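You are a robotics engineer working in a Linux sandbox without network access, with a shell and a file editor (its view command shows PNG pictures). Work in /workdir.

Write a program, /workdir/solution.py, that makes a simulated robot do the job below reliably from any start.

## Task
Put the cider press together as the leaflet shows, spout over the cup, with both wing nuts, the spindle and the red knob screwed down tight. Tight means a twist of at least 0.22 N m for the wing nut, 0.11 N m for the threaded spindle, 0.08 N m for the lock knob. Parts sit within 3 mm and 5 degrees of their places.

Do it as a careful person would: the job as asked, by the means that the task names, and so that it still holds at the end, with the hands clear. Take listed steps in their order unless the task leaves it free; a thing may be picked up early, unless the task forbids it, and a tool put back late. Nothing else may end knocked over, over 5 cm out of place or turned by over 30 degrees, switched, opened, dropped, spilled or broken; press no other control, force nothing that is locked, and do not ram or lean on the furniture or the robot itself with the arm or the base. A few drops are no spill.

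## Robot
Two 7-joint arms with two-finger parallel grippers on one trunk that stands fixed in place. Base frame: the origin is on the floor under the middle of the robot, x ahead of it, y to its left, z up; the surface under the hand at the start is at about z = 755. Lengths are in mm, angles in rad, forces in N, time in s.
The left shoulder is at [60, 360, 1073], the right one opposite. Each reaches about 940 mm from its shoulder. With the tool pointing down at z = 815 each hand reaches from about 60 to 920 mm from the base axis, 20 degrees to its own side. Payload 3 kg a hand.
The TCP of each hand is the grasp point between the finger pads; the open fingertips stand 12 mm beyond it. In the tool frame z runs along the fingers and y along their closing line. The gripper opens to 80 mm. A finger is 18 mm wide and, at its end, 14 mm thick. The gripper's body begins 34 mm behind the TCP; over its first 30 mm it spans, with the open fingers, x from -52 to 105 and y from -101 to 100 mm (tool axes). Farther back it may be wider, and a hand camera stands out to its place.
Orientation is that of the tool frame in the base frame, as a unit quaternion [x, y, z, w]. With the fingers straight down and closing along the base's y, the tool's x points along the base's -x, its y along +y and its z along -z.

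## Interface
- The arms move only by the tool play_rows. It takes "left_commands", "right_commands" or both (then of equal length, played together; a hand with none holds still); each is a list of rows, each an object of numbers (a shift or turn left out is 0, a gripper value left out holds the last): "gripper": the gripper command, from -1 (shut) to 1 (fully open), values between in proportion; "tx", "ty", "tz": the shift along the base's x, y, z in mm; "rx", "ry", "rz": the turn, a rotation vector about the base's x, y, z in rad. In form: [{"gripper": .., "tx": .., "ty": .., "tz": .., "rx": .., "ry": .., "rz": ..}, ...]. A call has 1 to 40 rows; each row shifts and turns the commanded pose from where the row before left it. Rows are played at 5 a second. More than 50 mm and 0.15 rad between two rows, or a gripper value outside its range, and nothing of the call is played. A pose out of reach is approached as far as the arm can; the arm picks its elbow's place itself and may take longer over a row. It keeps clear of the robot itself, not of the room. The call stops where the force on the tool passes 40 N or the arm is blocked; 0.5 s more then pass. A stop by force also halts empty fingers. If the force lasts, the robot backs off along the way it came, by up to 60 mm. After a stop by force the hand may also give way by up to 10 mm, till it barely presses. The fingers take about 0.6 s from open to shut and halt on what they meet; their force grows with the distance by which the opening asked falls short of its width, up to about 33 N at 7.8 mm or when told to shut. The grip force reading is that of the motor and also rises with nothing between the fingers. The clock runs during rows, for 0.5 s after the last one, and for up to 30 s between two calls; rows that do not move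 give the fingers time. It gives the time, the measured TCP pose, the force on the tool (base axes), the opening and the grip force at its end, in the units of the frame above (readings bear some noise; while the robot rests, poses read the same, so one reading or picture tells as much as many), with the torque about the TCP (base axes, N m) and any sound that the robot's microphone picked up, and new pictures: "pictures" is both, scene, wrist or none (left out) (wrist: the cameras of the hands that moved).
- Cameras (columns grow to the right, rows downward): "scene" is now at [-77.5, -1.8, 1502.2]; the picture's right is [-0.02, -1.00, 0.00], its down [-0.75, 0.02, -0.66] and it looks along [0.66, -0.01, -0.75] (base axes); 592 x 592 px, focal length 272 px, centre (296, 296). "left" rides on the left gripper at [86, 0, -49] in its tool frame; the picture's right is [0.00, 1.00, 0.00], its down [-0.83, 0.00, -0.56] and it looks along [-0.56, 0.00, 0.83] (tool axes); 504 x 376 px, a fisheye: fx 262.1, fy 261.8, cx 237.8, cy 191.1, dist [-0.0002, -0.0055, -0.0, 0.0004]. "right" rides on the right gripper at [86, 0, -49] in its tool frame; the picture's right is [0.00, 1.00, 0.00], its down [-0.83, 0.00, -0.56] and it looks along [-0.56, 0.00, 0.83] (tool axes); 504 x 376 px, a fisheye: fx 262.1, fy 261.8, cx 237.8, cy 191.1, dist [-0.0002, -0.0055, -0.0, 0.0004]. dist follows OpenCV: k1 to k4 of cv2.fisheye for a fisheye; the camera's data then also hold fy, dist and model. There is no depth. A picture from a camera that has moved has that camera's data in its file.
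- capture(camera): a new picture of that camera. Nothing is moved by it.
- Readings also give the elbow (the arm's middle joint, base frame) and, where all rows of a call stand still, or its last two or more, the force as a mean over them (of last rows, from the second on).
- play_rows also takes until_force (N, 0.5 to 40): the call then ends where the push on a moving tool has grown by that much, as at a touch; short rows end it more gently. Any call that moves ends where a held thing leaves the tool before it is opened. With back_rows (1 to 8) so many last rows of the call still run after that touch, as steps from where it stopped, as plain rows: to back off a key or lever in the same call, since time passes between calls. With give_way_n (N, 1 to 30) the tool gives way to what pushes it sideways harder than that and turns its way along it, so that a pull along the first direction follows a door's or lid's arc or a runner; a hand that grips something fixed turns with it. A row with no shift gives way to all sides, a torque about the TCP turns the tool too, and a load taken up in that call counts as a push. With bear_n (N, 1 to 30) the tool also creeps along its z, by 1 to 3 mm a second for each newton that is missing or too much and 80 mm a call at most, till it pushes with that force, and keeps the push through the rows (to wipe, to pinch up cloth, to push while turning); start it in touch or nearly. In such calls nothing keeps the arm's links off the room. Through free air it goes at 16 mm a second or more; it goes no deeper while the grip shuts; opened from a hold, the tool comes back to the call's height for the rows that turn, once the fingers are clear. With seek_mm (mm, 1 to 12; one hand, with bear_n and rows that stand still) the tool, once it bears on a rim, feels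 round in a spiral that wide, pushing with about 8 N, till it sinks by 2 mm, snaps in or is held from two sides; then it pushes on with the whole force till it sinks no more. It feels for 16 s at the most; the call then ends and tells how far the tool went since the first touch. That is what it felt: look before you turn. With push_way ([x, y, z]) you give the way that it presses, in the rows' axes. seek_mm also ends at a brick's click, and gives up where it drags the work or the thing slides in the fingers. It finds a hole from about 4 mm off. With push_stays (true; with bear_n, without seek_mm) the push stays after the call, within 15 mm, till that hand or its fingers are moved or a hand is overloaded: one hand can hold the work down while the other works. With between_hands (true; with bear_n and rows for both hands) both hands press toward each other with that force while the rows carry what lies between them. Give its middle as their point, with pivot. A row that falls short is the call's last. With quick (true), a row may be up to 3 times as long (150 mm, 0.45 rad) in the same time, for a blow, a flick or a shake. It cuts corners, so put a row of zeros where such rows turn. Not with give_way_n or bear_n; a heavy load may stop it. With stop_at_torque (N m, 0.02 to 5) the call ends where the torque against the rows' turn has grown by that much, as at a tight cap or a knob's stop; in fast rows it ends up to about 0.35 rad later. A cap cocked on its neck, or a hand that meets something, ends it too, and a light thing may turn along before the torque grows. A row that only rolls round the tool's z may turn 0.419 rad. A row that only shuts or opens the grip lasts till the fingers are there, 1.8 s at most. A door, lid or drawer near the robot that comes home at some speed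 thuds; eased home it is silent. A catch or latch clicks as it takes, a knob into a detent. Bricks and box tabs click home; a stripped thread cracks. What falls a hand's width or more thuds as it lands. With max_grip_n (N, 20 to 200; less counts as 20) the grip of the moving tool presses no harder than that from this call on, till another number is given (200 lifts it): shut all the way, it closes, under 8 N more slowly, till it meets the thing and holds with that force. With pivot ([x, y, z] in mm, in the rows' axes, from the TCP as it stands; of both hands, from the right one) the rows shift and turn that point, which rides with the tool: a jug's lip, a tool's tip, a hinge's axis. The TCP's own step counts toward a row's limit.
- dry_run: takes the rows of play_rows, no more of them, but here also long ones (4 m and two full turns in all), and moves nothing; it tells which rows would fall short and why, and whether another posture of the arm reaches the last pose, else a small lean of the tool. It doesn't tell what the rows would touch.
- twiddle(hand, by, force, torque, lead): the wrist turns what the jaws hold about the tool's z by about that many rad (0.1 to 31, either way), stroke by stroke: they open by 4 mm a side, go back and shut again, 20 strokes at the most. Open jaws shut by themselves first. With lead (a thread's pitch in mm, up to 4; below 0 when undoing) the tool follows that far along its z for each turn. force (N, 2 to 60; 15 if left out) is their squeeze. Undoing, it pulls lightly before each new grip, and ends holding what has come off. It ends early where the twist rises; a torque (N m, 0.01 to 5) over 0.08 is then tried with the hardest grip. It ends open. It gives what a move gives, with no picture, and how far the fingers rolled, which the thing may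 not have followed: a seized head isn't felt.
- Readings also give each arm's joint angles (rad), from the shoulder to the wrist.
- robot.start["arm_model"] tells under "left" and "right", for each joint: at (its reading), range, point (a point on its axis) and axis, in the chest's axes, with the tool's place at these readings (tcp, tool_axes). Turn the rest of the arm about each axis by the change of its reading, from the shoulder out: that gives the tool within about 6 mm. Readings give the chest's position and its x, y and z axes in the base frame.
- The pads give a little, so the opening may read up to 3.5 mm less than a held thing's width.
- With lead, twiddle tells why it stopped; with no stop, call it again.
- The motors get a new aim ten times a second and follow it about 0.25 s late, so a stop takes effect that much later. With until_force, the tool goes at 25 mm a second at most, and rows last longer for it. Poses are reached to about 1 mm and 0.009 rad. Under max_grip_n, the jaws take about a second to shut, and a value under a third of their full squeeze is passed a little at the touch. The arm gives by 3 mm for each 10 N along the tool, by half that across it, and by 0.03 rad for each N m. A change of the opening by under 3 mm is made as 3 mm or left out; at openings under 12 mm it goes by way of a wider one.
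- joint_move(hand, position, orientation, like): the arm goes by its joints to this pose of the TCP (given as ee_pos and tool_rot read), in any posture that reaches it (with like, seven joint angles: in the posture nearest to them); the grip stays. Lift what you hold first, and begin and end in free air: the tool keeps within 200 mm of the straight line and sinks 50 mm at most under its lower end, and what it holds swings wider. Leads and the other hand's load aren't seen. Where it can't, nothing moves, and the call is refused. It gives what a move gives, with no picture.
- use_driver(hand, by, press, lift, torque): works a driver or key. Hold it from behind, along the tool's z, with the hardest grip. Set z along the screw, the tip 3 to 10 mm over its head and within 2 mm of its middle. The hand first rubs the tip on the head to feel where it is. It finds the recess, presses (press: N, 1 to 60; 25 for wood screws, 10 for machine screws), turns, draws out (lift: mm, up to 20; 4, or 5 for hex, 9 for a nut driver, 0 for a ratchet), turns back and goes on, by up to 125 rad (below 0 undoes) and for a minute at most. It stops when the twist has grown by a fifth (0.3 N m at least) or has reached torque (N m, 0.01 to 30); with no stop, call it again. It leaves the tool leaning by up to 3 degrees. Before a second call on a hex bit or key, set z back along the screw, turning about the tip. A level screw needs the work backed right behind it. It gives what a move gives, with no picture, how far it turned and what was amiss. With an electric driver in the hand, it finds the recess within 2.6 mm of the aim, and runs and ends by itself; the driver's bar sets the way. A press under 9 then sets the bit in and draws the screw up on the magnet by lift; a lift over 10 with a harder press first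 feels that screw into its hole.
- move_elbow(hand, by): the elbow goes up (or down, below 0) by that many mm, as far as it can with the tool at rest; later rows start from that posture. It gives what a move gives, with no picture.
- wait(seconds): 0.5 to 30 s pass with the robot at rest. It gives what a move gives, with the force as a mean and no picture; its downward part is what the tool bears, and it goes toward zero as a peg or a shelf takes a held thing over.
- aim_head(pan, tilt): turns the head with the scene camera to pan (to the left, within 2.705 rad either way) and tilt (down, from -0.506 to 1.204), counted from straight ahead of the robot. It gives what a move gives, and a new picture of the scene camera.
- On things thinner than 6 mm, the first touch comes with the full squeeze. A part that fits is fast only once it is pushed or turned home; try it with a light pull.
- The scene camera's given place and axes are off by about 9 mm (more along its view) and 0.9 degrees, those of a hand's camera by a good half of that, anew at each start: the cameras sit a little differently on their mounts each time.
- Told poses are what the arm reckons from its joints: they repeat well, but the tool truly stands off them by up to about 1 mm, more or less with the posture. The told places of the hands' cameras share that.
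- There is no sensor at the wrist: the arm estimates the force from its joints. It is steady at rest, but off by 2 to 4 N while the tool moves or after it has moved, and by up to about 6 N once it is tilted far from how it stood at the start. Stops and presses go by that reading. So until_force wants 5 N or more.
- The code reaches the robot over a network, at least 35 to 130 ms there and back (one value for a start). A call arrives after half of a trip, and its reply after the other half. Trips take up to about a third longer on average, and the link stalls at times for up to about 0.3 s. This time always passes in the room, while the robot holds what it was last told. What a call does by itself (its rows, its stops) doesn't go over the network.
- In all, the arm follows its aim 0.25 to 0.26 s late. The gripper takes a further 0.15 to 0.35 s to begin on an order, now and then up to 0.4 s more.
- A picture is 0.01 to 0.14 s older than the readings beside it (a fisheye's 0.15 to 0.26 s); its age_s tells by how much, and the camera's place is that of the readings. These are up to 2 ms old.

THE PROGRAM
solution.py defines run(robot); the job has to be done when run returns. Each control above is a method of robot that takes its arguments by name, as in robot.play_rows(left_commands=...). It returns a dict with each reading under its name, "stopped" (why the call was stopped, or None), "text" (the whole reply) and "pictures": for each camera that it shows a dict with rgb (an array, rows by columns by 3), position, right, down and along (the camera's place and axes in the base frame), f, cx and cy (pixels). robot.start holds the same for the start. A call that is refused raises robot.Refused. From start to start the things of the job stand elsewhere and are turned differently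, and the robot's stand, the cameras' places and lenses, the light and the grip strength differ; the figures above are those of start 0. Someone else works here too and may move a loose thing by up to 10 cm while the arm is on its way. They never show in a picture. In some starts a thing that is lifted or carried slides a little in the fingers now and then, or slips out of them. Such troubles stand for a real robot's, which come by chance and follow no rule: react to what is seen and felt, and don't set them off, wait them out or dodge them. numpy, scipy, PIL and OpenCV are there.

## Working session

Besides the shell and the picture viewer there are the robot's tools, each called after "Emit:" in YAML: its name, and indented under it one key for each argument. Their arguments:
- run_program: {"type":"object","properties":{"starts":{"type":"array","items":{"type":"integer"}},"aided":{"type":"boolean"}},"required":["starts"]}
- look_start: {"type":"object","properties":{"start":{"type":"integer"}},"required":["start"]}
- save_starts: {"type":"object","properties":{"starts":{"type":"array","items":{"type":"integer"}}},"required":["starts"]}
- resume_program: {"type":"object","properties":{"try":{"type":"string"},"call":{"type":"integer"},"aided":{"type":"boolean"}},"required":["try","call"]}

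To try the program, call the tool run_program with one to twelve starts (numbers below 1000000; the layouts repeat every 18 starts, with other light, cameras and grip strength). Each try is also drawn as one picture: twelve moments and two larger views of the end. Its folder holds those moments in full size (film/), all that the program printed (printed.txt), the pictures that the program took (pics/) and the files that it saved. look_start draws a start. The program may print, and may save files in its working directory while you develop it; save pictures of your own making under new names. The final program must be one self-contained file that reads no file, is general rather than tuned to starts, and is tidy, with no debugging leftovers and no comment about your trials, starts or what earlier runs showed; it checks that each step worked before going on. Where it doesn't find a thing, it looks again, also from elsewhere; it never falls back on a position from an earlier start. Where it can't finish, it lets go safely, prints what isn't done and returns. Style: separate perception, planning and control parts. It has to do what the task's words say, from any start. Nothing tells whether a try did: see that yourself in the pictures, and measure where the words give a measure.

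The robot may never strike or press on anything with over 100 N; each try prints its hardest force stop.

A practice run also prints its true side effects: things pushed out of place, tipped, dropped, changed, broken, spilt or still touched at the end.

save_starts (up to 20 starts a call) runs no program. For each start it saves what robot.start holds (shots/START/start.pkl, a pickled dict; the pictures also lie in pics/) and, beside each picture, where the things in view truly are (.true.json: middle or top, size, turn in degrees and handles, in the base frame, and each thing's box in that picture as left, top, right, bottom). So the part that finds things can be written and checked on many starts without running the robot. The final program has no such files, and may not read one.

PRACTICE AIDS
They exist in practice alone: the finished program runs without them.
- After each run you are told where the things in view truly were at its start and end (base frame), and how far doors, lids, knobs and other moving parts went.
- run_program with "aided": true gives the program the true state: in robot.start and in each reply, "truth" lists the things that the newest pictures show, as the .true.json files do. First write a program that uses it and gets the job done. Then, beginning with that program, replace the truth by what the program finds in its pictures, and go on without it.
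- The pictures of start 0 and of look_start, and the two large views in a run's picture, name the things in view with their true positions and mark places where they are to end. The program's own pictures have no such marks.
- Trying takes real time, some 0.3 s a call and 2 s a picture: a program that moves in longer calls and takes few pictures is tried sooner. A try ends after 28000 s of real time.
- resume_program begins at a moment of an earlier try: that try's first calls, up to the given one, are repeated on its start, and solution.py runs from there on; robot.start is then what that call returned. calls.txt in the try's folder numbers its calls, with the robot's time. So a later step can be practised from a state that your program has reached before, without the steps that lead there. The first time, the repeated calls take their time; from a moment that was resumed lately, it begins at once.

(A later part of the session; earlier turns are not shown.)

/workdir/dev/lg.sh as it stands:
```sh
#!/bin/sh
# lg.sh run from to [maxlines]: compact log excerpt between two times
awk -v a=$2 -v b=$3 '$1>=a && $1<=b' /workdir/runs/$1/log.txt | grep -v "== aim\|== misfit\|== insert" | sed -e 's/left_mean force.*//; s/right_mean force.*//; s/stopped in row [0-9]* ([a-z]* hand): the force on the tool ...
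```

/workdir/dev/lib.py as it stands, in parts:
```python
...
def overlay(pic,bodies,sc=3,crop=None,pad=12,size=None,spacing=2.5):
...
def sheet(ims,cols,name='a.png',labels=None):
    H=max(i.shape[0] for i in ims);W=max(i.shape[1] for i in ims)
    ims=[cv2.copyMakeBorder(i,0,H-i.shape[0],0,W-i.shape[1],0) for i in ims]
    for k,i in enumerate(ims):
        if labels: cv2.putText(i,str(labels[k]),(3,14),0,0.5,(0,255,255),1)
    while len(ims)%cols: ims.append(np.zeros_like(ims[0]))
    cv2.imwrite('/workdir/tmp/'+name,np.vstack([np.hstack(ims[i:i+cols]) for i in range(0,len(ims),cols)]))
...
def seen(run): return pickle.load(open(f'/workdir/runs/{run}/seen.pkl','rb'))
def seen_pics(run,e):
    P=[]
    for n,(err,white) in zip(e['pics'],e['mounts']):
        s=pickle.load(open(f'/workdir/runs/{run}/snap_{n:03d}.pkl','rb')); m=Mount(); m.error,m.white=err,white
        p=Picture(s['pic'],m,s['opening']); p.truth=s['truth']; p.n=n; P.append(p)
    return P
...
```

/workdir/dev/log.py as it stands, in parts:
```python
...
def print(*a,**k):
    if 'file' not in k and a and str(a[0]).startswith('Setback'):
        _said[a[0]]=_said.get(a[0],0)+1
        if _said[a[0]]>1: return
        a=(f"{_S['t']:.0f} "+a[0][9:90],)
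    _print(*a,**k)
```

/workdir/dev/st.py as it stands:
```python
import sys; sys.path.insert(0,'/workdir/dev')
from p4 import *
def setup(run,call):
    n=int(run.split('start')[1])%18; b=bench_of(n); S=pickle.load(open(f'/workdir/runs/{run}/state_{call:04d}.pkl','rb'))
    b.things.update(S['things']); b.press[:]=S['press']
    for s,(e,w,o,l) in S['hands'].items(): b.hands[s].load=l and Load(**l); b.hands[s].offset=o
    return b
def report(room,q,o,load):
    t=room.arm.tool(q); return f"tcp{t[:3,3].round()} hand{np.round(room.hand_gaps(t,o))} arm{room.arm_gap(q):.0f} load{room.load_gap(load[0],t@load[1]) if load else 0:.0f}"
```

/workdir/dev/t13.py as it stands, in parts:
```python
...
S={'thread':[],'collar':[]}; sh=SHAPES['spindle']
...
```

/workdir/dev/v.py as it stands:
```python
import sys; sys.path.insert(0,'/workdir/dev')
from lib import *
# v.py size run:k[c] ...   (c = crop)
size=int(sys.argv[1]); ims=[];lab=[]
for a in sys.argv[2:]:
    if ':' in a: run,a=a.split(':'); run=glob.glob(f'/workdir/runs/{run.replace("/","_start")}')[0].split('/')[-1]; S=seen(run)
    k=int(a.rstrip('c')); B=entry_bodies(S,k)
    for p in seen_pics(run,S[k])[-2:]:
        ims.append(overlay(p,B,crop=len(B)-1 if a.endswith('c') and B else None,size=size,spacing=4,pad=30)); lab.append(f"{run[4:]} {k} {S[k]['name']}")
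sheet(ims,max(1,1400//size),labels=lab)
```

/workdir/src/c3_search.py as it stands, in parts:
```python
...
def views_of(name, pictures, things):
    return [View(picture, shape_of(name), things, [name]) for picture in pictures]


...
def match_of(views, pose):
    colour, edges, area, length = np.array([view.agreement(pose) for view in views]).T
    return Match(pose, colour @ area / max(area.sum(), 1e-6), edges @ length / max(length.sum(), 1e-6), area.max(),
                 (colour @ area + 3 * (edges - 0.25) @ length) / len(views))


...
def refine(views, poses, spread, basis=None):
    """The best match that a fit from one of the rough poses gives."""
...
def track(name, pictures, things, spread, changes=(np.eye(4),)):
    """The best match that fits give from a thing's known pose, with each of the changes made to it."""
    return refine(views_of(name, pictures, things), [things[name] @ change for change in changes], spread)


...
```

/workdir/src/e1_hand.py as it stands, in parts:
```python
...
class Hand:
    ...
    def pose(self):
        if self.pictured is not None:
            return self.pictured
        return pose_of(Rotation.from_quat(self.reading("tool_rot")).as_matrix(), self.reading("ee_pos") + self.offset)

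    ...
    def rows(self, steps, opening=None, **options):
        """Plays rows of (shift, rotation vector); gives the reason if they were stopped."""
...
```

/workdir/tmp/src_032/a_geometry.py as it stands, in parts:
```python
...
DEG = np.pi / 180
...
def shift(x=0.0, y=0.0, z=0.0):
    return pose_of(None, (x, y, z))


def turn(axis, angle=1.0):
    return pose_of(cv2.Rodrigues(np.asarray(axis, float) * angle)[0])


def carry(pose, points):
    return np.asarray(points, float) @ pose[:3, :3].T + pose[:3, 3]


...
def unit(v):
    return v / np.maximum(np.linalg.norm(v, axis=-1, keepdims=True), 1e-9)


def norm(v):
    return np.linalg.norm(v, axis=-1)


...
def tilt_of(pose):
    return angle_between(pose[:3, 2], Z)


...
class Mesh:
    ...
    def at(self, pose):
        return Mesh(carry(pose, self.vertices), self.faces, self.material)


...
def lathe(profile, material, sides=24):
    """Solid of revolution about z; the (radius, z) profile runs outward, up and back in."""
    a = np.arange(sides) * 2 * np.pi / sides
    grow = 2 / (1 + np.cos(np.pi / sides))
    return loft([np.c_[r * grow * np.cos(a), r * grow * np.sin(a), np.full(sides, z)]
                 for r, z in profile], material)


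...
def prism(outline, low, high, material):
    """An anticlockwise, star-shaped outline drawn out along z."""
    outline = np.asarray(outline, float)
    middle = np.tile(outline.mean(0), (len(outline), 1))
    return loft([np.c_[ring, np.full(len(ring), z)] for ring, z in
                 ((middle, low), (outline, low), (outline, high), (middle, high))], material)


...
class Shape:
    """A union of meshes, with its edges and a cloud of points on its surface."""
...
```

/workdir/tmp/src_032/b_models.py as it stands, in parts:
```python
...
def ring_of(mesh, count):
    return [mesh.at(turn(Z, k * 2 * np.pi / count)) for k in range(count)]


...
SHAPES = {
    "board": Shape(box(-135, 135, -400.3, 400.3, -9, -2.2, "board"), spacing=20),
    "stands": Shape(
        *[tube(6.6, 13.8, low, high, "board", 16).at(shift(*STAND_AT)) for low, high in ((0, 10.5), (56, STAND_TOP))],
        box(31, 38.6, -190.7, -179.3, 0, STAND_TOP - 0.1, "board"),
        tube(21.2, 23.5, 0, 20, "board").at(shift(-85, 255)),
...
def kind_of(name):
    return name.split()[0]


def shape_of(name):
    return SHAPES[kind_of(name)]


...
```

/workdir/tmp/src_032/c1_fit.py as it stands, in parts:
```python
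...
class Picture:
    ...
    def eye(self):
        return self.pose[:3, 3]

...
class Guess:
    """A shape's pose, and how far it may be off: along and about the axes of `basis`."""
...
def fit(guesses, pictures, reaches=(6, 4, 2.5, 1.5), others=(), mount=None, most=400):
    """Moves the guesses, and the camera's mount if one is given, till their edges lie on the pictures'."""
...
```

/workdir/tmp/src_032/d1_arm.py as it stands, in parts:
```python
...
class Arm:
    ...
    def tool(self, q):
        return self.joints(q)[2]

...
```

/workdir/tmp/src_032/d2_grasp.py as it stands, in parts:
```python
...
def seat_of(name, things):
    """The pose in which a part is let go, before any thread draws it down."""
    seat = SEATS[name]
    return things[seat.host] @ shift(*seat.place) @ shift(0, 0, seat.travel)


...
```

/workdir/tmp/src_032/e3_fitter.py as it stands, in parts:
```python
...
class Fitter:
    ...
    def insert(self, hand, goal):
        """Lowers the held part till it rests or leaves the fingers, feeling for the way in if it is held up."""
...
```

```bash
cd /workdir; cat src/c1_fit.py | sed -n 1,233p
```

```text
# ======================================================================================
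# Perception: pictures, and fitting a model's edges to them
# ======================================================================================

class Mount:
    """How a camera truly sits relative to its told place, and the tints in which it shows the board."""

    SPREAD = (3.5, 3.5, 5.5, 0.006, 0.006, 0.006)

    def __init__(self):
        self.error = np.eye(4)
        self.white = np.zeros(3, np.float32)


class Picture:
    """A camera picture with its geometry; for a hand's camera, `opening` is that of the fingers in it."""

    def __init__(self, data, mount, opening=None):
        self.rgb = np.ascontiguousarray(data["rgb"])
        self.smooth = cv2.GaussianBlur(self.rgb.astype(np.float32), (0, 0), 0.6)
        red, green, blue = np.log(self.smooth + 8).transpose(2, 0, 1)
        self.tints = np.dstack([red - green, blue - green, (red + green + blue) / 3])
        axes = Rotation.from_matrix(np.c_[data["right"], data["down"], data["along"]]).as_matrix()
        self.told = pose_of(axes, data["position"])
        self.mount, self.opening = mount, opening
        self.tool = self.told @ inverse(CAMERA_ON_TOOL)
        self.blockers = [] if opening is None else [(hand_shape(opening), self.tool)]
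        self.focal = np.array([data["f"], data.get("fy", data["f"])], float)
        self.centre = np.array([data["cx"], data["cy"]], float) - 0.5
        self.bend = np.asarray(data["dist"], float) if data.get("model") == "fisheye" else None
        self.size = np.array(self.rgb.shape[1::-1])

    @property
    def pose(self):
        return self.told @ self.mount.error

    @property
    def eye(self):
        return self.pose[:3, 3]

    def image_of(self, local):
        """Pixels of points that are given in the camera's own frame."""
        if self.bend is None:
            return self.centre + self.focal * local[..., :2] / np.maximum(local[..., 2:], 1.0)
        off_axis = np.maximum(norm(local[..., :2]), 1e-9)
        a = np.arctan2(off_axis, local[..., 2])
        k, s = self.bend, np.minimum(a * a, 2.0)
        a = a * (1 + s * (k[0] + s * (k[1] + s * (k[2] + s * k[3]))))
        return self.centre + self.focal * local[..., :2] * (a / off_axis)[..., None]

    def project(self, points):
        return self.image_of(carry(inverse(self.pose), points))

    def inside(self, pixels, margin=4):
        within = ((pixels > margin) & (pixels < self.size - 1 - margin)).all(-1)
        if self.bend is not None:
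            within &= norm(pixels - self.centre) < self.focal[0] - margin
        return within

    def sample(self, pixels, image=None):
        """Values of the picture, or of an image derived from it, at an (n, m, 2) array of pixels."""
        return cv2.remap(self.smooth if image is None else image, np.ascontiguousarray(pixels, np.float32), None,
                         cv2.INTER_LINEAR, borderMode=cv2.BORDER_REPLICATE)


def hidden(points, eye, bodies, slack=0.8):
    """Which points cannot be seen from the eye because one of the (shape, pose) bodies is in the way."""
    result = np.zeros(len(points), bool)
    rays = points - eye
    lengths = norm(rays)
    rays = rays / lengths[:, None]
    for shape, pose in bodies:
        to_middle = carry(pose, shape.middle) - eye
        near = np.flatnonzero(~result & (norm(np.cross(rays, to_middle)) < shape.radius))
        if not len(near):
            continue
        corners = shape.corners - carry(inverse(pose), eye)
        height = (shape.normals * corners[:, 0]).sum(1)
        corners, normals, height = corners[height < 0], shape.normals[height < 0], height[height < 0]
        local = (rays[near] @ pose[:3, :3]).astype(np.float32)
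        hit = np.ones((len(near), len(corners)), bool)
        for k in range(3):
            hit &= local @ np.cross(corners[:, k], corners[:, k - 1]).T.astype(np.float32) >= 0
        i, j = np.nonzero(hit)
        depth = height[j] / np.minimum((local[i] * normals[j]).sum(1), -1e-9)
        result[near[i[depth < lengths[near[i]] - slack]]] = True
    return result


@dataclass
class Edges:
    """Points on a shape's visible edges, in its own frame; `rim` marks those that border on the background."""
    points: np.ndarray
    directions: np.ndarray
    outward: np.ndarray
    rim: np.ndarray


def visible_edges(shape, pose, picture, others=(), spacing=2.5, most=400):
    eye = carry(inverse(pose), picture.eye)
    facing = ((eye - shape.corners[:, 0]) * shape.normals).sum(1)[shape.edge_faces] > 0
    outline = facing[:, 0] != facing[:, 1]
    chosen = np.flatnonzero(outline | (shape.creases & facing[:, 0]))
    edges = shape.edges[chosen]
    spans = edges[:, 1] - edges[:, 0]
    sight = edges.mean(1) - eye
    lengths = norm(np.cross(spans, unit(sight))) / norm(sight) * picture.focal[0]
    ends = np.cumsum(lengths)
    marks = np.arange(0.5, ends[-1] - 0.01, max(spacing, ends[-1] / (2 * most)))
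    k = np.searchsorted(ends, marks)
    points = edges[k, 1] - spans[k] * ((ends[k] - marks) / lengths[k])[:, None]
    out = unit(shape.normals[shape.edge_faces[chosen[k]]].sum(1))
    keep = np.flatnonzero(picture.inside(picture.project(carry(pose, points))))
    bodies = [(shape, pose), *others]
    keep = keep[~hidden(carry(pose, points[keep] + 0.15 * out[keep]), picture.eye, bodies)]
    points, directions, rim = points[keep], unit(spans[k[keep]]), outline[chosen[k[keep]]]
    outward = unit(np.cross(directions, points - eye))
    outward *= np.sign((outward * out[keep]).sum(1, keepdims=True) + 1e-9)
    rim[rim] = ~hidden(carry(pose, eye + 9 * (points[rim] + 2.5 * outward[rim] - eye)), picture.eye, bodies[:1])
    return Edges(points, directions, outward, rim)


def edge_normals(picture, pose, edges):
    """The edge points' pixels and the outward normals there."""
    pixels, ahead, aside = (picture.project(carry(pose, edges.points + 0.2 * way))
                            for way in (0, edges.directions, edges.outward))
    normals = unit(ahead - pixels)[:, ::-1] * (1, -1)
    return pixels, normals * np.sign((normals * (aside - pixels)).sum(1, keepdims=True) + 1e-9)


def nearest_edges(picture, pixels, normals, reach, odds=None, rim=None):
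    """Offset along each normal to the picture's most likely edge there, and how clear it is (0 to 1).

    With a map of the odds for the shape's colours, rim points prefer edges at which those colours end.
    """
    offsets = np.arange(-np.ceil(reach) - 1, np.ceil(reach) + 1.01, 0.5)
    line = pixels[:, None] + offsets[:, None] * normals[:, None]
    aside = 1.2 * normals[:, None, ::-1] * (1, -1)
    left, middle, right = (picture.sample(line + k * aside) for k in (-1, 0, 1))
    level = (left + middle + right) / 3
    slope = norm(level[:, 2:] - level[:, :-2])
    drift = norm(right - left)[:, 1:-1] / 2.4
    contrast = np.maximum(slope - drift, 0) / (3.0 + 0.04 * level[:, 1:-1].mean(-1))
    before, peak, after = slope[:, :-2], slope[:, 1:-1], slope[:, 2:]
    place = offsets[2:-2] + 0.25 * (before - after) / np.minimum(before - 2 * peak + after, -1e-6)
    contrast = contrast[:, 1:-1] * ((peak >= before) & (peak > after))
    fitting = np.ones_like(contrast)
    if odds is not None:
        within = np.cumsum(picture.sample(line, odds), axis=1)[:, 2:-2] / 2
        lack = np.maximum(within.max(1, keepdims=True) - within - 1.5, 0)
        fitting[rim] = 0.1 + 0.9 * np.exp(-0.6 * lack[rim])
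    near = np.exp(-0.5 * np.minimum(place / (0.6 * reach), 9) ** 2)
    best = np.argmax(np.sqrt(np.minimum(contrast, 4)) * fitting * near, axis=1)
    rows = np.arange(len(pixels))
    contrast = contrast[rows, best]
    return np.clip(place[rows, best], -reach, reach), contrast ** 2 / (1 + contrast ** 2) * fitting[rows, best]


def twist(step):
    return pose_of(cv2.Rodrigues(np.asarray(step[3:], float))[0], step[:3])


def untwist(pose):
    return np.r_[pose[:3, 3], Rotation.from_matrix(pose[:3, :3]).as_rotvec()]


@dataclass
class Guess:
    """A shape's pose, and how far it may be off: along and about the axes of `basis`."""
    shape: Shape
    pose: np.ndarray
    spread: tuple
    basis: np.ndarray = None
    only_in: Picture = None
    odds: dict = field(default_factory=dict)

    def __post_init__(self):
        if self.basis is None:
            self.basis = shift(*carry(self.pose, self.shape.middle))
        self.first = self.pose


INDEPENDENT_POINTS = 40  # neighbouring edge points share their errors, so a sight counts for no more than these


def edge_equations(guess, picture, edges, reach):
    """Residuals of the edge points, their weights, and their slopes by the guess's and the camera's twist."""
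    pixels, normals = edge_normals(picture, guess.pose, edges)
    offset, clear = nearest_edges(picture, pixels, normals, reach, guess.odds.get(picture), edges.rim)
    placed = carry(guess.pose, edges.points)
    local = carry(inverse(picture.pose), placed)
    slope = np.stack([((picture.image_of(local + 0.01 * e) - pixels) * normals).sum(1) for e in np.eye(3)], 1) * 100
    in_basis = slope @ picture.pose[:3, :3].T @ guess.basis[:3, :3]
    by_guess = np.c_[in_basis, np.cross(carry(inverse(guess.basis), placed), in_basis)]
    by_camera = -np.c_[slope, np.cross(local, slope)]
    weight = clear / (1 + (offset / (0.3 + 0.25 * reach)) ** 2) / (0.5 + 0.25 * reach) ** 2
    return offset, weight * min(1, INDEPENDENT_POINTS / len(offset)), by_guess, by_camera


def fit(guesses, pictures, reaches=(6, 4, 2.5, 1.5), others=(), mount=None, most=400):
    """Moves the guesses, and the camera's mount if one is given, till their edges lie on the pictures'."""
    count = 6 * (len(guesses) + 1)
    spread = np.concatenate([g.spread for g in guesses] + [Mount.SPREAD])
    firmness = 1 / np.maximum(spread, 1e-5) ** 2
    for reach in reaches:
        sights = []
        for picture in pictures:
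            present = [g for g in guesses if g.only_in in (None, picture)]
            for i, guess in enumerate(guesses):
                if any(guess is g for g in present):
                    rest = [(g.shape, g.pose) for g in present if g is not guess] + list(others)
                    rest += [] if guess.only_in else picture.blockers
                    edges = visible_edges(guess.shape, guess.pose, picture, rest, most=most)
                    if len(edges.points) > 3:
                        sights.append((i, picture, edges))
        for _ in range(4):
            drift = [untwist(inverse(g.basis) @ g.pose @ inverse(g.first) @ g.basis) for g in guesses]
            drift = np.concatenate(drift + [untwist(mount.error) if mount else np.zeros(6)])
            matrix, side = np.diag(firmness), -firmness * drift
            for i, picture, edges in sights:
                offset, weight, by_guess, by_camera = edge_equations(guesses[i], picture, edges, reach)
                slopes = np.c_[by_guess, by_camera * (picture.mount is mount)]
                index = np.r_[6 * i:6 * i + 6, count - 6:count]
                matrix[np.ix_(index, index)] += slopes.T @ (slopes * weight[:, None])
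                side[index] += slopes.T @ (weight * offset)
            steps = np.linalg.solve(matrix, side).reshape(-1, 6) * 1.3
            for guess, step in zip(guesses, steps):
                guess.pose = guess.basis @ twist(step) @ inverse(guess.basis) @ guess.pose
            if mount:
                mount.error = mount.error @ twist(steps[-1])
    return guesses
```

```bash
cd /workdir; sed -n 60,75p dev/lib.py | cut -c1-260; cat > tmp/t10.py <<'E'
import sys; sys.path.insert(0,'/workdir/dev')
from lib import *
def tr(truth,word,near):
    ts=[np.array(t['centre']) for t in truth if word in t['name']]
    return min(ts,key=lambda c:norm(c-near)) if ts else np.full(3,np.nan)
for n in (0,3,4,5,6,8,12,14,15,16,17):
    run=f'032_start{n}'; S=seen(run); rows=[]
    for k,e in enumerate(S):
        if e['label']=='held' and e['name']=='knob' and k+2<len(S) and S[k+2]['name']=='beam' and S[k+2]['label']=='track':
            (p,)=seen_pics(run,e); T=dict(S[k+2]['things']); held=e['pose']; p.blockers.append((shape_of('knob'),held))
            c=carry(held,shape_of('knob').middle); true=tr(p.truth,'knob',c)-tr(p.truth,'spindle',c)
            if c[2]>1062: continue
            beam=S[k+2]['pose']; A=c-carry(beam,(0,0,66))
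            w=track('wheel',[p],T,(0.7,0.7,0.05,0.001,0.001,0.004)); B=c-carry(w.pose,(0,0,13))
            w2=track('wheel',[p],T,(1,1,1,0.01,0.01,0.05)); C=c-carry(w2.pose,(0,0,13))
            R=p.tool[:2,:2]; R=R/norm(R.T)
            rows.append(np.r_[(A-true)[:2]@R,(B-true)[:2]@R,(C-true)[:2]@R,w.edges,w2.edges,w2.pose[2,3]-w.pose[2,3],tilt_of(w2.pose)/DEG])
    print(n,len(rows),np.mean(rows,0))
E
python3 tmp/t10.py
```

```text
    for n,(err,white) in zip(e['pics'],e['mounts']):
        s=pickle.load(open(f'/workdir/runs/{run}/snap_{n:03d}.pkl','rb')); m=Mount(); m.error,m.white=err,white
        p=Picture(s['pic'],m,s['opening']); p.truth=s['truth']; p.n=n; P.append(p)
    return P
def held_in(S,k):
    "the held body seen in the same picture as entry k"
    for e in S[max(k-3,0):k+1]:
        if e['label']=='held' and e['pics']==S[k]['pics']: return [(shape_of(e['name']),e['pose'])]
    return []
def entry_bodies(S,k):
    e=S[k]; T=e['things']
    if e['pose'] is None: return []
    if e['label']=='press': d=e['pose']@inverse(T['frame']); return [(shape_of(n),d@T[n]) for n in e['members']]+held_in(S,k)
    return [(shape_of(e['name']),e['pose'])]
0 1 [ 2.    0.09  2.16 -0.42  2.18 -0.41  0.65  0.67 -0.09  0.25]
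3 1 [ 0.68  0.31  0.64 -0.04  0.64 -0.05  0.64  0.65  0.02  0.11]
4 1 [ 0.99 -0.51  1.03 -0.5   1.04 -0.51  0.67  0.67 -0.04  0.15]
5 2 [ 0.88  0.23  1.22  0.12  1.32  0.1   0.64  0.66 -0.44  0.14]
6 3 [ 1.77  1.32  1.47  0.67  1.51  0.51  0.49  0.49 -0.05  0.1 ]
8 3 [ 1.32  0.28  1.31 -0.04  1.31 -0.13  0.49  0.5   0.03  0.1 ]
12 3 [ 1.1  -0.59  0.78 -0.41  0.67 -0.37  0.57  0.6   0.09  0.25]
14 1 [1.36 0.07 1.36 0.08 1.33 0.07 0.53 0.54 0.2  0.18]
15 3 [ 0.63 -0.31  1.49 -0.06  1.58 -0.19  0.6   0.6  -0.05  0.2 ]
16 3 [ 0.31 -0.42  0.49 -0.5   0.47 -0.46  0.65  0.65  0.09  0.13]
17 1 [ 0.36  0.38  0.49  0.29  0.72  0.25  0.53  0.55 -0.48  0.2 ]
```

```bash
cd /workdir; cat > tmp/t11.py <<'E'
import sys; sys.path.insert(0,'/workdir/dev')
from lib import *
ims=[];lab=[]
for n in (0,6,8,14):
    run=f'032_start{n}'; S=seen(run)
    k=[k for k,e in enumerate(S) if e['label']=='held' and e['name']=='knob' and carry(e['pose'],shape_of('knob').middle)[2]>1000][-1]
    (p,)=seen_pics(run,S[k]); ims.append(overlay(p,[(shape_of('knob'),S[k]['pose'])],crop=0,size=460,spacing=5,pad=14)); lab.append(run)
    if n in(0,8): ims.append(overlay(p,[(shape_of('knob'),S[k]['pose'])],crop=0,size=460,spacing=500,pad=14) if 0 else cv2.resize(p.rgb[::-1,::-1,::-1],(460,343))); lab.append('')
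sheet(ims,3,labels=lab)
t=[t for t in p.truth if 'knob' in t['name'] or 'spindle' in t['name'] or 'wheel' in t['name'] or 'nut' in t['name']]; print(t)
E
python3 tmp/t11.py
```

```text
[{'name': 'hand wheel', 'centre': [701.0, -69.0, 1016.0], 'size': [96.0, 96.0, 12.0], 'yaw': -120.0, 'tilt': 0, 'foot_top_z': [1010.0, 1022.0]}, {'name': 'wing nut', 'centre': [701.0, 30.0, 989.0], 'size': [41.0, 17.0, 21.0], 'yaw': 27.0, 'tilt': 0, 'foot_top_z': [979.0, 1000.0]}, {'name': 'wing nut', 'centre': [699.0, -170.0, 989.0], 'size': [41.0, 17.0, 21.0], 'yaw': 161.0, 'tilt': 0, 'foot_top_z': [979.0, 1000.0]}, {'name': 'threaded spindle', 'centre': [700.0, -69.0, 980.0], 'size': [26.0, 26.0, 100.0], 'yaw': -160.0, 'tilt': 0, 'foot_top_z': [931.0, 1030.0]}, {'name': 'lock knob', 'centre': [699.0, -68.0, 1057.0], 'size': [30.0, 30.0, 30.0], 'yaw': -111.0, 'tilt': 0, 'foot_top_z': [1042.0, 1072.0]}]
```

View /workdir/tmp/a.png

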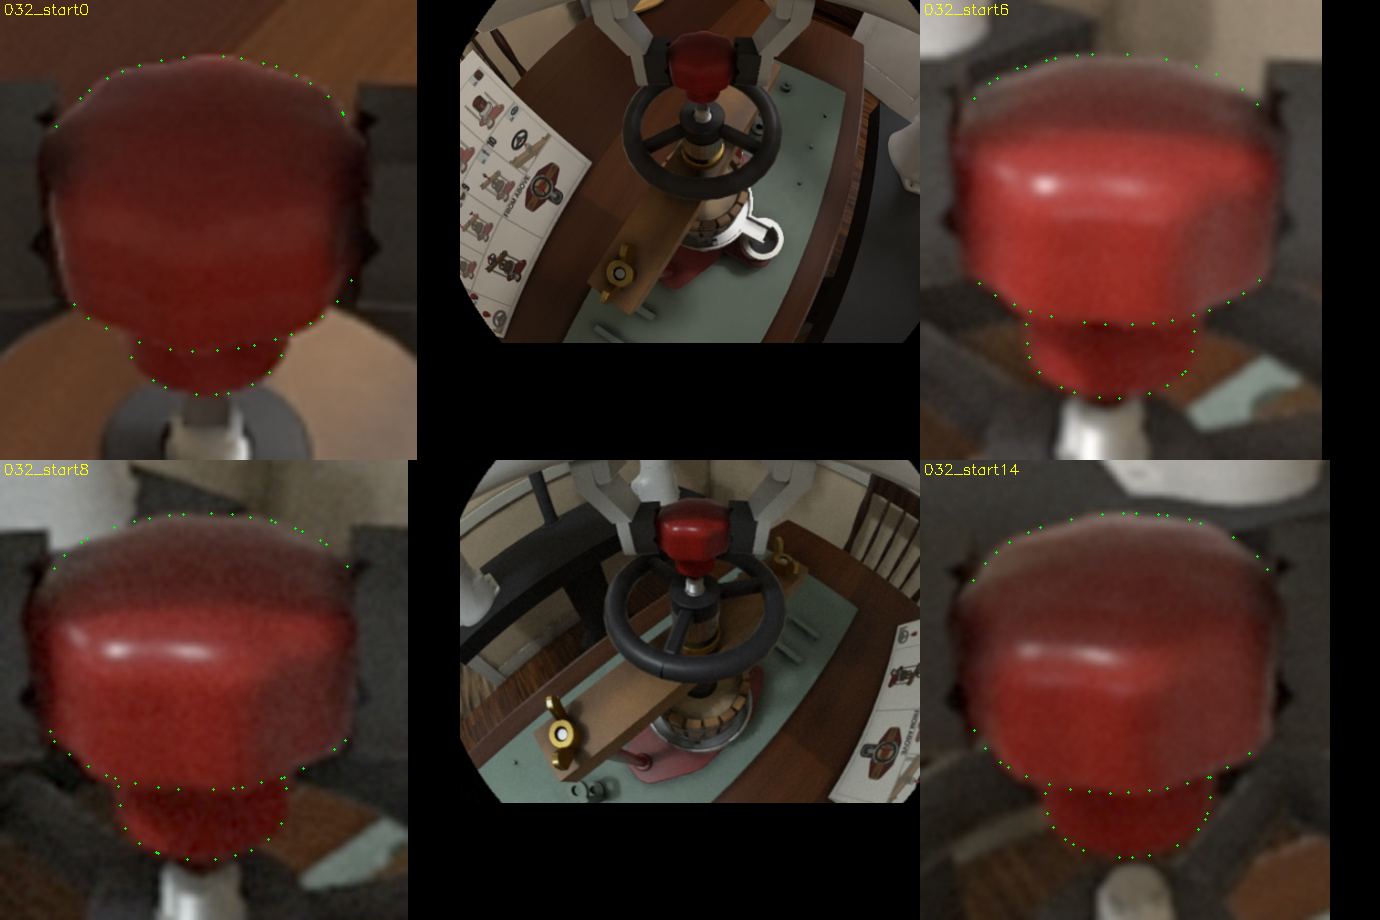

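```bash
cd /workdir; cat > tmp/t12.py <<'E'
import sys; sys.path.insert(0,'/workdir/dev')
from lib import *
from scipy.optimize import least_squares
def tr(truth,word,near):
    ts=[np.array(t['centre']) for t in truth if word in t['name']]
    return min(ts,key=lambda c:norm(c-near)) if ts else np.full(3,np.nan)
D=[]
for n in (0,3,4,5,6,8,12,14,15,16,17):
    run=f'032_start{n}'; S=seen(run)
    for k,e in enumerate(S):
        if e['label']=='held' and e['name']=='knob' and k+2<len(S) and S[k+2]['name']=='beam' and S[k+2]['label']=='track':
            (p,)=seen_pics(run,e); T=dict(S[k+2]['things']); c=carry(e['pose'],shape_of('knob').middle)
            p.blockers.append((shape_of('knob'),e['pose'])); w=track('wheel',[p],T,(0.7,0.7,0.05,0.001,0.001,0.004)); p.blockers.pop()
            wc=carry(w.pose,(0,0,6)); true=tr(p.truth,'knob',c)-tr(p.truth,'wheel',c)
            D.append((n,p,T,e['pose'],wc+true))
pickle.dump(D,open('/workdir/tmp/knobD.pkl','wb'))
def model(r0=8.5,h1=12.4,r1=11.5,R=14.9,h2=14,h3=24.3,r4=12.8,h4=27.3,h5=29.3,H=30):
    return Shape(lathe([(0,0),(r0,0),(r0,h1),(r1,h1),(R,h2),(R,h3),(r4,h4),(7,h5),(0,H)],'red'),spacing=2)
def ev(**kw):
    SHAPES['knob']=model(**kw); rows=[]
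    for n,p,T,pose,true in D:
        (v,)=views_of('knob',[p],T); m=refine([v],[pose],(2,.5,2,.02,.1,.03),p.tool@shift(0,0,3))
        d=carry(m.pose,(0,0,15))-true; R=p.tool[:2,:2]; R=R/norm(R.T); rows.append(np.r_[d[:2]@R,d[2],m.edges])
    print(kw,np.mean(rows,0),np.std(rows,0),flush=True)
ev()
ev(r0=8.9); ev(R=15.3); ev(r4=13.3,h4=27.8); ev(h3=25); ev(h5=29.8); ev(h2=13.4); ev(r1=12.5)
E
python3 tmp/t12.py
```

```text
{} [1.24 0.12 0.87 0.63] [0.7  0.46 0.58 0.06]
{'r0': 8.9} [0.65 0.08 0.53 0.64] [0.77 0.42 0.58 0.05]
{'R': 15.3} [1.05 0.1  0.82 0.63] [0.66 0.45 0.58 0.06]
{'r4': 13.3, 'h4': 27.8} [ 0.31  0.13 -0.22  0.54] [0.85 0.45 0.54 0.05]
{'h3': 25} [1.2  0.1  0.8  0.63] [0.68 0.47 0.56 0.05]
{'h5': 29.8} [1.22 0.12 0.84 0.63] [0.72 0.46 0.6  0.05]
{'h2': 13.4} [1.06 0.11 0.89 0.64] [0.67 0.45 0.54 0.06]
{'r1': 12.5} [1.24 0.11 0.87 0.63] [0.7  0.46 0.58 0.05]
```

```bash
cd /workdir; python3 - <<'E'
s=open('tmp/t12.py').read()
i=s.index('D=[]'); j=s.index('def model')
s=s[:i]+"D=pickle.load(open('/workdir/tmp/knobD.pkl','rb'))\n"+s[j:s.index('ev()\n')]
s+='''ev(r0=8.9,R=15,h2=13.5); ev(r0=9,R=15,h2=13.5,h4=27.4); ev(r0=8.9,R=15,h2=13.2,r4=12.9,h4=27.4); ev(r0=9,R=15,h2=13,h1=12); ev(r0=9,R=15.1,h2=13.4,r4=12.9)'''
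open('tmp/t13.py','w').write(s)
E
python3 tmp/t13.py; cat > tmp/t14.py <<'E'
import sys; sys.path.insert(0,'/workdir/dev')
from lib import *
def tr(truth,word,near):
    ts=[np.array(t['centre']) for t in truth if word in t['name']]
    return min(ts,key=lambda c:norm(c-near)) if ts else np.full(3,np.nan)
# true offset of the held part from where it ends, less the estimated one, at the last aim
for kind,word in (('nut','nut'),('spindle','spindle'),('wheel','wheel')):
  allr=[]
  for n in (0,3,4,5,6,7,8,12,14,15,16,17):
    run=f'032_start{n}'; S=seen(run); last={}
    for k,e in enumerate(S):
        if e['label']=='held' and kind_of(e['name'])==kind and k+2<len(S) and S[k+2]['label']=='track' and S[k+2]['pics']==e['pics']: last.setdefault(e['name'],[]).append(k)
    for name,ks in last.items():
        rows=[]
        k2=[k for k in range(ks[-1]+3,len(S)) if S[k]['name']==name and S[k]['label']=='track']
        if not k2: continue
        fin=seen_pics(run,S[k2[0]])[-1].truth
        for k in ks[-3:]:
            e=S[k]; (p,)=seen_pics(run,e); c=carry(e['pose'],shape_of(name).middle)
            T=dict(S[k+2]['things']); T[S[k+2]['name']]=S[k+2]['pose']; seat=carry(seat_of(name,T),shape_of(name).middle)
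            d=(c-seat)-(tr(p.truth,word,c)-tr(fin,word,c)); 
            x=unit(p.tool[:3,0]*(1,1,0)+p.tool[:3,2]*(1,1,0)*0); y=unit(p.tool[:3,1]*(1,1,0)); x=np.cross(y,Z); x*=np.sign(x@(p.eye-c))
            rows.append([d@x,d@y,d[2]])
        r=np.mean(rows,0); allr.append(r)
        if kind!='wheel': print(kind,n,r,'lean %.0f'%(np.degrees(np.arccos(-p.tool[2,2]))),'camz %.0f'%(p.eye[2]-c[2]))
  print(kind,'mean',np.mean(allr,0),np.std(allr,0))
E
python3 tmp/t14.py
```

```text
{'r0': 8.9, 'R': 15, 'h2': 13.5} [0.41 0.08 0.5  0.64] [0.7  0.42 0.54 0.05]
{'r0': 9, 'R': 15, 'h2': 13.5, 'h4': 27.4} [0.11 0.07 0.27 0.64] [0.74 0.4  0.52 0.05]
{'r0': 8.9, 'R': 15, 'h2': 13.2, 'r4': 12.9, 'h4': 27.4} [0.13 0.08 0.31 0.64] [0.69 0.4  0.48 0.05]
{'r0': 9, 'R': 15, 'h2': 13, 'h1': 12} [0.13 0.07 0.45 0.65] [0.68 0.4  0.49 0.06]
{'r0': 9, 'R': 15.1, 'h2': 13.4, 'r4': 12.9} [0.09 0.07 0.32 0.65] [0.7  0.4  0.49 0.06]
nut 0 [ 1.39 -0.1   1.89] lean 91 camz 96
nut 0 [0.54 0.67 0.77] lean 102 camz 84
nut 3 [1.46 0.06 1.52] lean 91 camz 90
nut 3 [0.8  0.21 0.6 ] lean 112 camz 63
nut 4 [ 1.08 -0.95  2.55] lean 90 camz 84
nut 4 [0.23 0.55 1.16] lean 93 camz 83
nut 5 [-0.04  0.03  0.74] lean 91 camz 88
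nut 5 [ 1.74 -0.06  1.03] lean 90 camz 88
nut 6 [1.27 0.69 1.81] lean 92 camz 86
nut 6 [0.71 0.38 0.41] lean 88 camz 96
nut 7 [-0.95 -1.09  2.41] lean 11 camz 35
nut 8 [0.94 0.36 1.95] lean 91 camz 88
nut 8 [1.48 0.35 2.01] lean 92 camz 79
nut 12 [ 0.52 -0.07  1.79] lean 91 camz 88
nut 12 [ 0.36 -0.04  0.1 ] lean 90 camz -83
nut 14 [ 1.19  0.05 -0.77] lean 91 camz -84
nut 14 [1.15 0.51 0.56] lean 113 camz 60
nut 15 [0.64 0.21 1.53] lean 91 camz 85
nut 15 [0.25 0.79 2.01] lean 73 camz 99
nut 16 [ 2.09 -0.2  -1.49] lean 93 camz -89
nut 16 [ 0.02 -0.15  0.31] lean 38 camz 102
nut 17 [ 0.27 -0.33  1.59] lean 91 camz 95
nut 17 [ 0.88 -0.5   1.84] lean 89 camz 90
nut mean [0.78 0.06 1.15] [0.66 0.47 0.98]
spindle 0 [-0.79 -0.11  1.02] lean 59 camz 129
spindle 3 [0.78 0.03 0.73] lean 69 camz 121
spindle 4 [ 0.01 -0.65 -0.05] lean 100 camz 92
spindle 5 [ 0.31  1.2  -0.12] lean 80 camz 111
spindle 6 [-0.45  0.48 -0.33] lean 78 camz 118
spindle 8 [0.63 0.31 0.22] lean 90 camz 104
spindle 12 [ 0.97 -0.89  0.19] lean 59 camz 109
spindle 14 [-0.75 -0.31  0.63] lean 70 camz 121
spindle 15 [ 0.19 -0.31  0.98] lean 70 camz 115
spindle 16 [0.11 0.6  0.49] lean 90 camz 109
spindle 17 [ 0.14 -0.67  0.06] lean 89 camz 114
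spindle mean [ 0.1  -0.03  0.35] [0.55 0.6  0.43]
wheel mean [-0.26 -0.08 -0.63] [0.62 0.5  0.53]
```

```bash
cd /workdir; cat > tmp/t15.py <<'E'
import sys; sys.path.insert(0,'/workdir/dev')
from lib import *
def tr(truth,word,near):
    ts=[np.array(t['centre']) for t in truth if word in t['name']]
    return min(ts,key=lambda c:norm(c-near)) if ts else np.full(3,np.nan)
if not os.path.exists('/workdir/tmp/nutD.pkl'):
  D=[]
  for n in (0,3,4,5,6,7,8,12,14,15,16,17):
    run=f'032_start{n}'; S=seen(run); last={}
    for k,e in enumerate(S):
        if e['label']=='held' and kind_of(e['name'])=='nut' and k+2<len(S) and S[k+2]['label']=='track' and S[k+2]['pics']==e['pics']: last.setdefault(e['name'],[]).append(k)
    for name,ks in last.items():
        k2=[k for k in range(ks[-1]+3,len(S)) if S[k]['name']==name and S[k]['label']=='track']
        if not k2: continue
        fin=seen_pics(run,S[k2[0]])[-1].truth
        for k in ks[-2:]:
            e=S[k]; (p,)=seen_pics(run,e); c=carry(e['pose'],shape_of(name).middle)
            T=dict(S[k+2]['things']); T[S[k+2]['name']]=S[k+2]['pose']; seat=carry(seat_of(name,T),shape_of(name).middle)
            D.append((n,p,T,e['pose'],seat+tr(p.truth,'nut',c)-tr(fin,'nut',c)))
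  pickle.dump(D,open('/workdir/tmp/nutD.pkl','wb'))
D=pickle.load(open('/workdir/tmp/nutD.pkl','rb'))
def model(r=8,rt=None,h=10.6,b=4.3,t=1.2,w=[(7.4, 2.3), (12.5, 2.3), (20.5, 12.1), (19.9, 18.1), (17.4, 20.8), (12.1, 19.5), (7.4, 10.3)]):
    return Shape(lathe([(b,0),(r,0),(rt or r,h),(b,h),(b,0)],'brass',16),*ring_of(prism(w,-t,t,'brass').at(turn(X,90*DEG)),2),spacing=1.6)
def ev(**kw):
    SHAPES['nut']=model(**kw); rows=[]
    for n,p,T,pose,true in D:
        (v,)=views_of('nut',[p],T); m=refine([v],[pose],(2,.5,2,.15,.1,.03),p.tool@shift(0,0,3))
        c=carry(m.pose,(0,0,10.4)); d=c-true; y=unit(p.tool[:3,1]*(1,1,0)); x=np.cross(y,Z); x*=np.sign(x@(p.eye-c)); rows.append([d@x,d@y,d[2]*np.sign(p.eye[2]-c[2]),m.edges,tilt_of(m.pose)/DEG])
    print(kw,np.mean(rows,0),np.std(rows,0),flush=True)
if __name__=='__main__':
  ev(); ev(r=8.4); ev(r=8.5,rt=7.8); ev(t=1.5); ev(h=11); ev(h=10.2); ev(b=4.6); ev(b=4.0)
  ims=[]
  SHAPES['nut']=model()
  for n,p,T,pose,true in D[1::8][:6]: ims.append(overlay(p,[(shape_of('nut'),pose)],crop=0,size=460,spacing=5,pad=14))
  sheet(ims,3)
E
python3 tmp/t15.py
```

```text
{} [0.83 0.1  1.4  0.6  0.89] [0.73 0.58 0.79 0.1  0.71]
{'r': 8.4} [0.43 0.1  0.86 0.58 1.24] [0.7  0.57 0.74 0.1  0.8 ]
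{'r': 8.5, 'rt': 7.8} [0.65 0.1  1.21 0.58 1.59] [0.75 0.57 0.77 0.09 0.95]
{'t': 1.5} [0.7  0.11 1.26 0.63 1.  ] [0.74 0.57 0.77 0.09 0.68]
{'h': 11} [0.69 0.1  1.07 0.59 1.09] [0.75 0.58 0.72 0.09 0.72]
{'h': 10.2} [0.94 0.11 1.69 0.59 0.95] [0.72 0.58 0.93 0.1  0.73]
{'b': 4.6} [0.66 0.1  1.13 0.59 0.95] [0.72 0.58 0.75 0.1  0.66]
{'b': 4.0} [0.94 0.1  1.59 0.58 0.9 ] [0.77 0.58 0.86 0.1  0.67]
```

View /workdir/tmp/a.png

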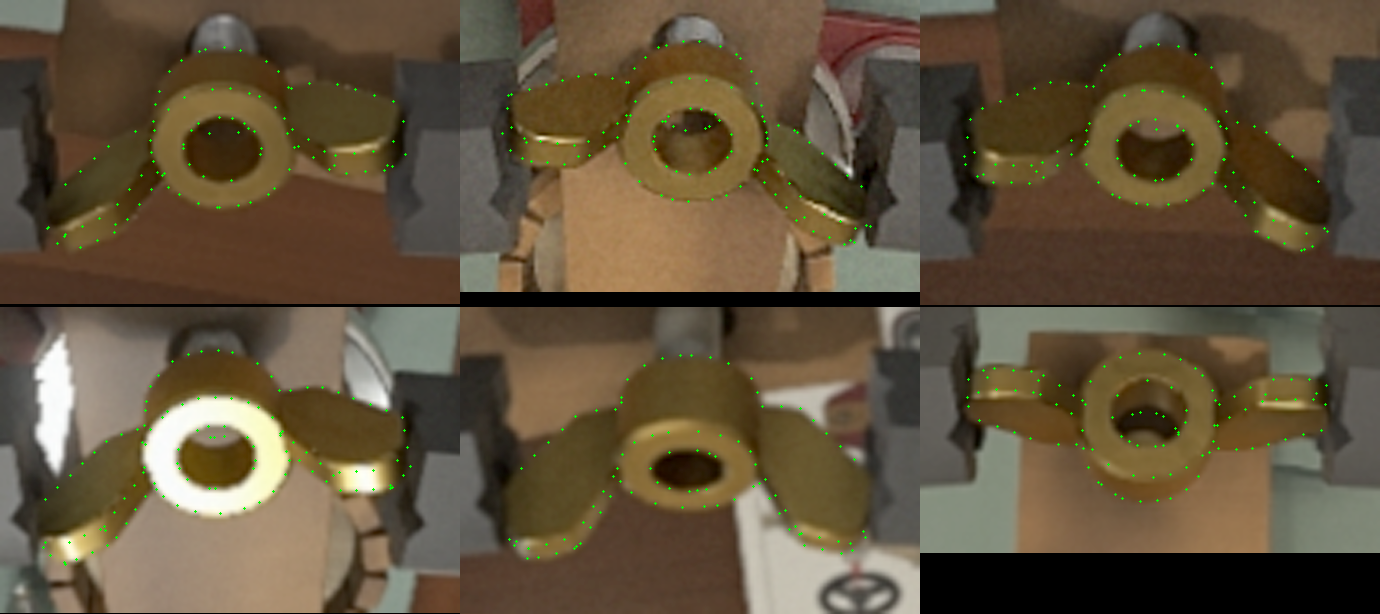

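```bash
cd /workdir; cat > tmp/t16.py <<'E'
import sys; sys.path.insert(0,'/workdir/tmp')
from t15 import *
from scipy.optimize import minimize
def wing(cx,cz,a,b,ang):
    t=np.arange(12)*np.pi/6; P=np.c_[a*np.cos(t),b*np.sin(t)]@np.array([[np.cos(ang),np.sin(ang)],[-np.sin(ang),np.cos(ang)]])+(cx,cz); return [tuple(p) for p in P]
V=[(views_of('nut',[p],T)[0],p,pose,true) for n,p,T,pose,true in D[::2]]
def cost(x,show=False):
    r,h,b,t,cx,cz,a,bb,ang=x; sh=model(r=r,h=h,b=b,t=t,w=wing(cx,cz,a,bb,ang*DEG*5)); rows=[]
    for v,p,pose,true in V:
        v.shape=sh; g=Guess(sh,pose,(2,.5,2,.15,.1,.03),p.tool@shift(0,0,3),odds={p:v.any_odds}); fit([g],[p],(3,2),v.others,most=120); m=match_of([v],g.pose)
        c=carry(m.pose,(0,0,10.4)); d=c-true; y=unit(p.tool[:3,1]*(1,1,0)); xx=np.cross(y,Z); xx*=np.sign(xx@(p.eye-c)); rows.append([d@xx,d@y,d[2]*np.sign(p.eye[2]-c[2]),m.edges,tilt_of(m.pose)/DEG])
    m=np.mean(rows,0)
    if show: print(np.round(x,2),m,np.std(rows,0),sh.hull.min(0),sh.hull.max(0),flush=True)
    return -m[3]+0.05*(m[0]**2+0.3*m[2]**2)
x=np.array([8.3,11,4.5,1.6,13.5,11.5,10.5,5.5,11.]); best=cost(x,True); t0=time.time()
for step in (0.5,0.25,0.25,0.12):
    for i in range(9):
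        for s in (1,-1):
            moved_=False
            while time.time()-t0<200:
                y=x.copy(); y[i]+=s*step*(0.5 if i<4 else 1); c=cost(y)
                if c<best-0.001: best,x,moved_=c,y,True
                else: break
            if moved_: break
    cost(x,True)
print(np.round(wing(*x[4:8],x[8]*5*DEG),1).tolist())
E
python3 tmp/t16.py
```

```text
[ 8.3 11.   4.5  1.6 13.5 11.5 10.5  5.5 11. ] [-0.05  0.06  0.03  0.58  1.08] [0.8  0.57 0.74 0.07 0.9 ] [-20.97  -8.38   0.  ] [20.97  8.38 20.53]
[ 8.3  11.    4.5   1.85 13.5  11.5  10.5   5.5  12.5 ] [-0.13  0.06 -0.03  0.61  1.4 ] [0.81 0.55 0.78 0.07 0.7 ] [-20.15  -8.38   0.  ] [20.15  8.38 20.84]
[ 8.18 11.    4.5   1.85 13.5  11.5  10.25  5.25 12.5 ] [0.09 0.06 0.27 0.61 1.14] [0.77 0.55 0.73 0.07 0.58] [-19.93  -8.25   0.  ] [19.93  8.25 20.59]
[ 8.18 11.    4.5   1.72 13.5  11.75 10.25  5.25 12.5 ] [0.17 0.06 0.33 0.62 1.2 ] [0.76 0.54 0.78 0.07 0.7 ] [-19.93  -8.25   0.  ] [19.93  8.25 20.84]
[ 8.18 11.    4.5   1.78 13.5  11.75 10.37  5.25 12.5 ] [0.1  0.06 0.24 0.62 1.3 ] [0.78 0.54 0.81 0.07 0.7 ] [-19.98  -8.25   0.  ] [19.98  8.25 20.95]
[[18.3, 20.9], [15.3, 20.9], [11.9, 18.4], [8.8, 14.2], [7.1, 9.3], [7.0, 5.0], [8.7, 2.6], [11.7, 2.6], [15.1, 5.1], [18.2, 9.3], [19.9, 14.2], [20.0, 18.5]]
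```

```bash
cd /workdir; grep -h "\] press " runs/032_*/log.txt | sed 's/.* e\([0-9.]*\) s.*/\1/' | sort -n | awk '{a[NR]=$1} END{print NR; for(i=1;i<=30;i++) printf a[i]" "; print ""; print a[int(NR*.05)],a[int(NR*.25)],a[int(NR/2)]}'; grep -E "\] press .* e0\.(0|1|2[0-9])" runs/032_*/log.txt | sed 's/runs.032_//; s/.log.txt//; s/  */ /g' | cut -c1-140
```

```text
635
0.00 0.00 0.00 0.19 0.22 0.29 0.30 0.32 0.32 0.35 0.36 0.36 0.37 0.39 0.40 0.41 0.41 0.41 0.42 0.42 0.43 0.43 0.43 0.44 0.44 0.44 0.44 0.44 0.44 0.44 
0.44 0.50 0.54
start3:1011.1 [157] press frame p[112] [716.7 29. 878.1] y-0.1 t0.0 c0.0 e0.00 s0.0 err[-1.3 -1. 1.1] tilt0 0.1s
start3:1046.7 [160] press frame p[116] [715.4 30.5 878.1] y-0.4 t0.0 c0.0 e0.00 s0.0 err[-2.6 0.5 1.1] tilt0 0.1s
start3:1082.2 [163] press frame p[120] [715.7 30.5 878.1] y-0.4 t0.0 c0.0 e0.00 s0.0 err[-2.3 0.5 1.1] tilt0 0.1s
start7: 516.1 [121] press frame p[86] [668.7 -21.1 878.1] y-0.3 t0.0 c0.4 e0.19 s0.1 err[-1.3 -2.1 1.1] tilt0 0.1s
start7: 733.0 [145] press frame p[125] [667.6 -19.8 877.7] y-1.6 t0.0 c1.1 e0.22 s0.2 err[-2.4 -0.8 0.7] tilt0 0.1s
start7: 763.1 [148] press frame p[129] [668. -20.1 877.6] y-1.2 t0.0 c0.6 e0.29 s0.2 err[-2. -1.1 0.6] tilt0 0.2s
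```

```bash
cd /workdir; python3 dev/v.py 460 032/3:157 032/3:160 032/7:121 032/7:145 032/7:148 032/7:149; sh dev/lg.sh 032_start3 1003 1012 20 220;  sh dev/lg.sh 032_start7 760 775 30 200
```

```text
1005.9 #562 join l -> [661.9 143.5 1045.5] F[0.5 -1.6 -2.3] Tz0.37 o24.8 Q[0.852, 0.26, -0.387, 1.922, -0.77, 0.941, 0.51] stops so far: 1, the hardest at 40 N
1010.0 #563 join l -> [748.4 29.4 1080.5] F[1.3 -5.4 -1.5] Tz0.78 o24.8 Q[0.908, 0.489, -0.415, 1.843, -2.499, 0.932, -0.298] stops so far: 1, the hardest at 40 N
1011.1 [156] held spindle p[112] [751.9 28.9 1062.1] y-75.2 t1.2 c0.6 e0.55 s0.6 err[-1.1 -1.1 2.1] tilt0
1011.1 [157] press frame p[112] [716.7 29. 878.1] y-0.1 t0.0 c0.0 e0.00 s0.0 err[-1.3 -1. 1.1] tilt0
1011.1 SETBACK the press is not where it was
1011.1 == recover (call 565)
 762.1 #512 join l -> [699.8 -119.5 1029.6] F[-1.2 0.9 -1.8] Tz0.11 o40.0 Q[0.592, 0.775, 0.08, 1.077, -0.052, 1.091, -0.147] stops so far: 2, the hardest at 40 N
 763.1 [147] held nut 1 p[129] [699.3 -119.9 1022.3] y43.8 t0.7 c-0.1 e0.59 s1.1 err[-0.7 0.1 0.3] tilt1
 763.1 [148] press frame p[129] [668. -20.1 877.6] y-1.2 t0.0 c0.6 e0.29 s0.2 err[-2. -1.1 0.6] tilt0
 763.1 [149] track frame p[129] [668.2 -19.7 877.6] y-1.2 t0.0 c1.6 e0.53 s0.1 err[-1.8 -0.7 0.6] tilt0
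 763.1 aim [1.1 -0.4 -25.3] [-0.5 0.4 -0.] held [3.5 -0.3 17.] [-19.9 1.2 -98.]
 764.4 #515 play l [1.1 -0.4 -13.8] R [-0.5 0.4 -0.] -> [700.8 -120. 1015.6] F[-1.4 0.3 -1.4] Tz0.03 o40.0 stops so far: 2, the hardest at 40 N
 765.4 [150] held nut 1 p[130] [700.4 -120.5 1008.5] y44.0 t0.1 c-0.1 e0.58 s1.1 err[-0.6 0.5 0.5] tilt1
 765.4 [151] press frame p[130] [668.4 -19.6 877.6] y-1.2 t0.0 c0.6 e0.30 s0.2 err[-1.6 -0.6 0.6] tilt0
 765.4 [152] track frame p[130] [668.4 -19.4 877.6] y-1.2 t0.0 c1.5 e0.50 s0.1 err[-1.6 -0.4 0.6] tilt0
 765.4 aim [0.2 0.4 -11.5] [-0.1 0. 0.] held [3.4 -0.2 17.1] [-20. 1. -98.]
 767.0 #518 play l [0. 0. -16.5] until_force -> [700.7 -119.8 1008.3] F[-1.7 0.4 -0.5] Tz0.14 o40.0 stops so far: 2, the hardest at 40 N TOUCH
 768.2 #519 play l -> [700.6 -119.8 1008.2] F[-1.7 0.5 -0.6] Tz0.14 o51.0 
 769.3 #520 play l [-7.9 7.4 53.9] -> [693.3 -112.7 1062.2] F[-1. 0.5 -0.8] Tz-0.03 o51.0 stops so far: 2, the hardest at 40 N
 770.4 [153] press frame p[131] [668.2 -19.6 877.8] y-1.2 t0.0 c1.3 e0.32 s0.3 err[-1.8 -0.6 0.8] tilt0
 770.4 [154] track nut 1 p[131] [700.7 -121.3 1000.1] y43.3 t0.7 c0.5 e0.54 s1.1 err[-0.3 0.7 1.1] tilt8
 770.4 misfit 3.2 mm 0.7 deg
```

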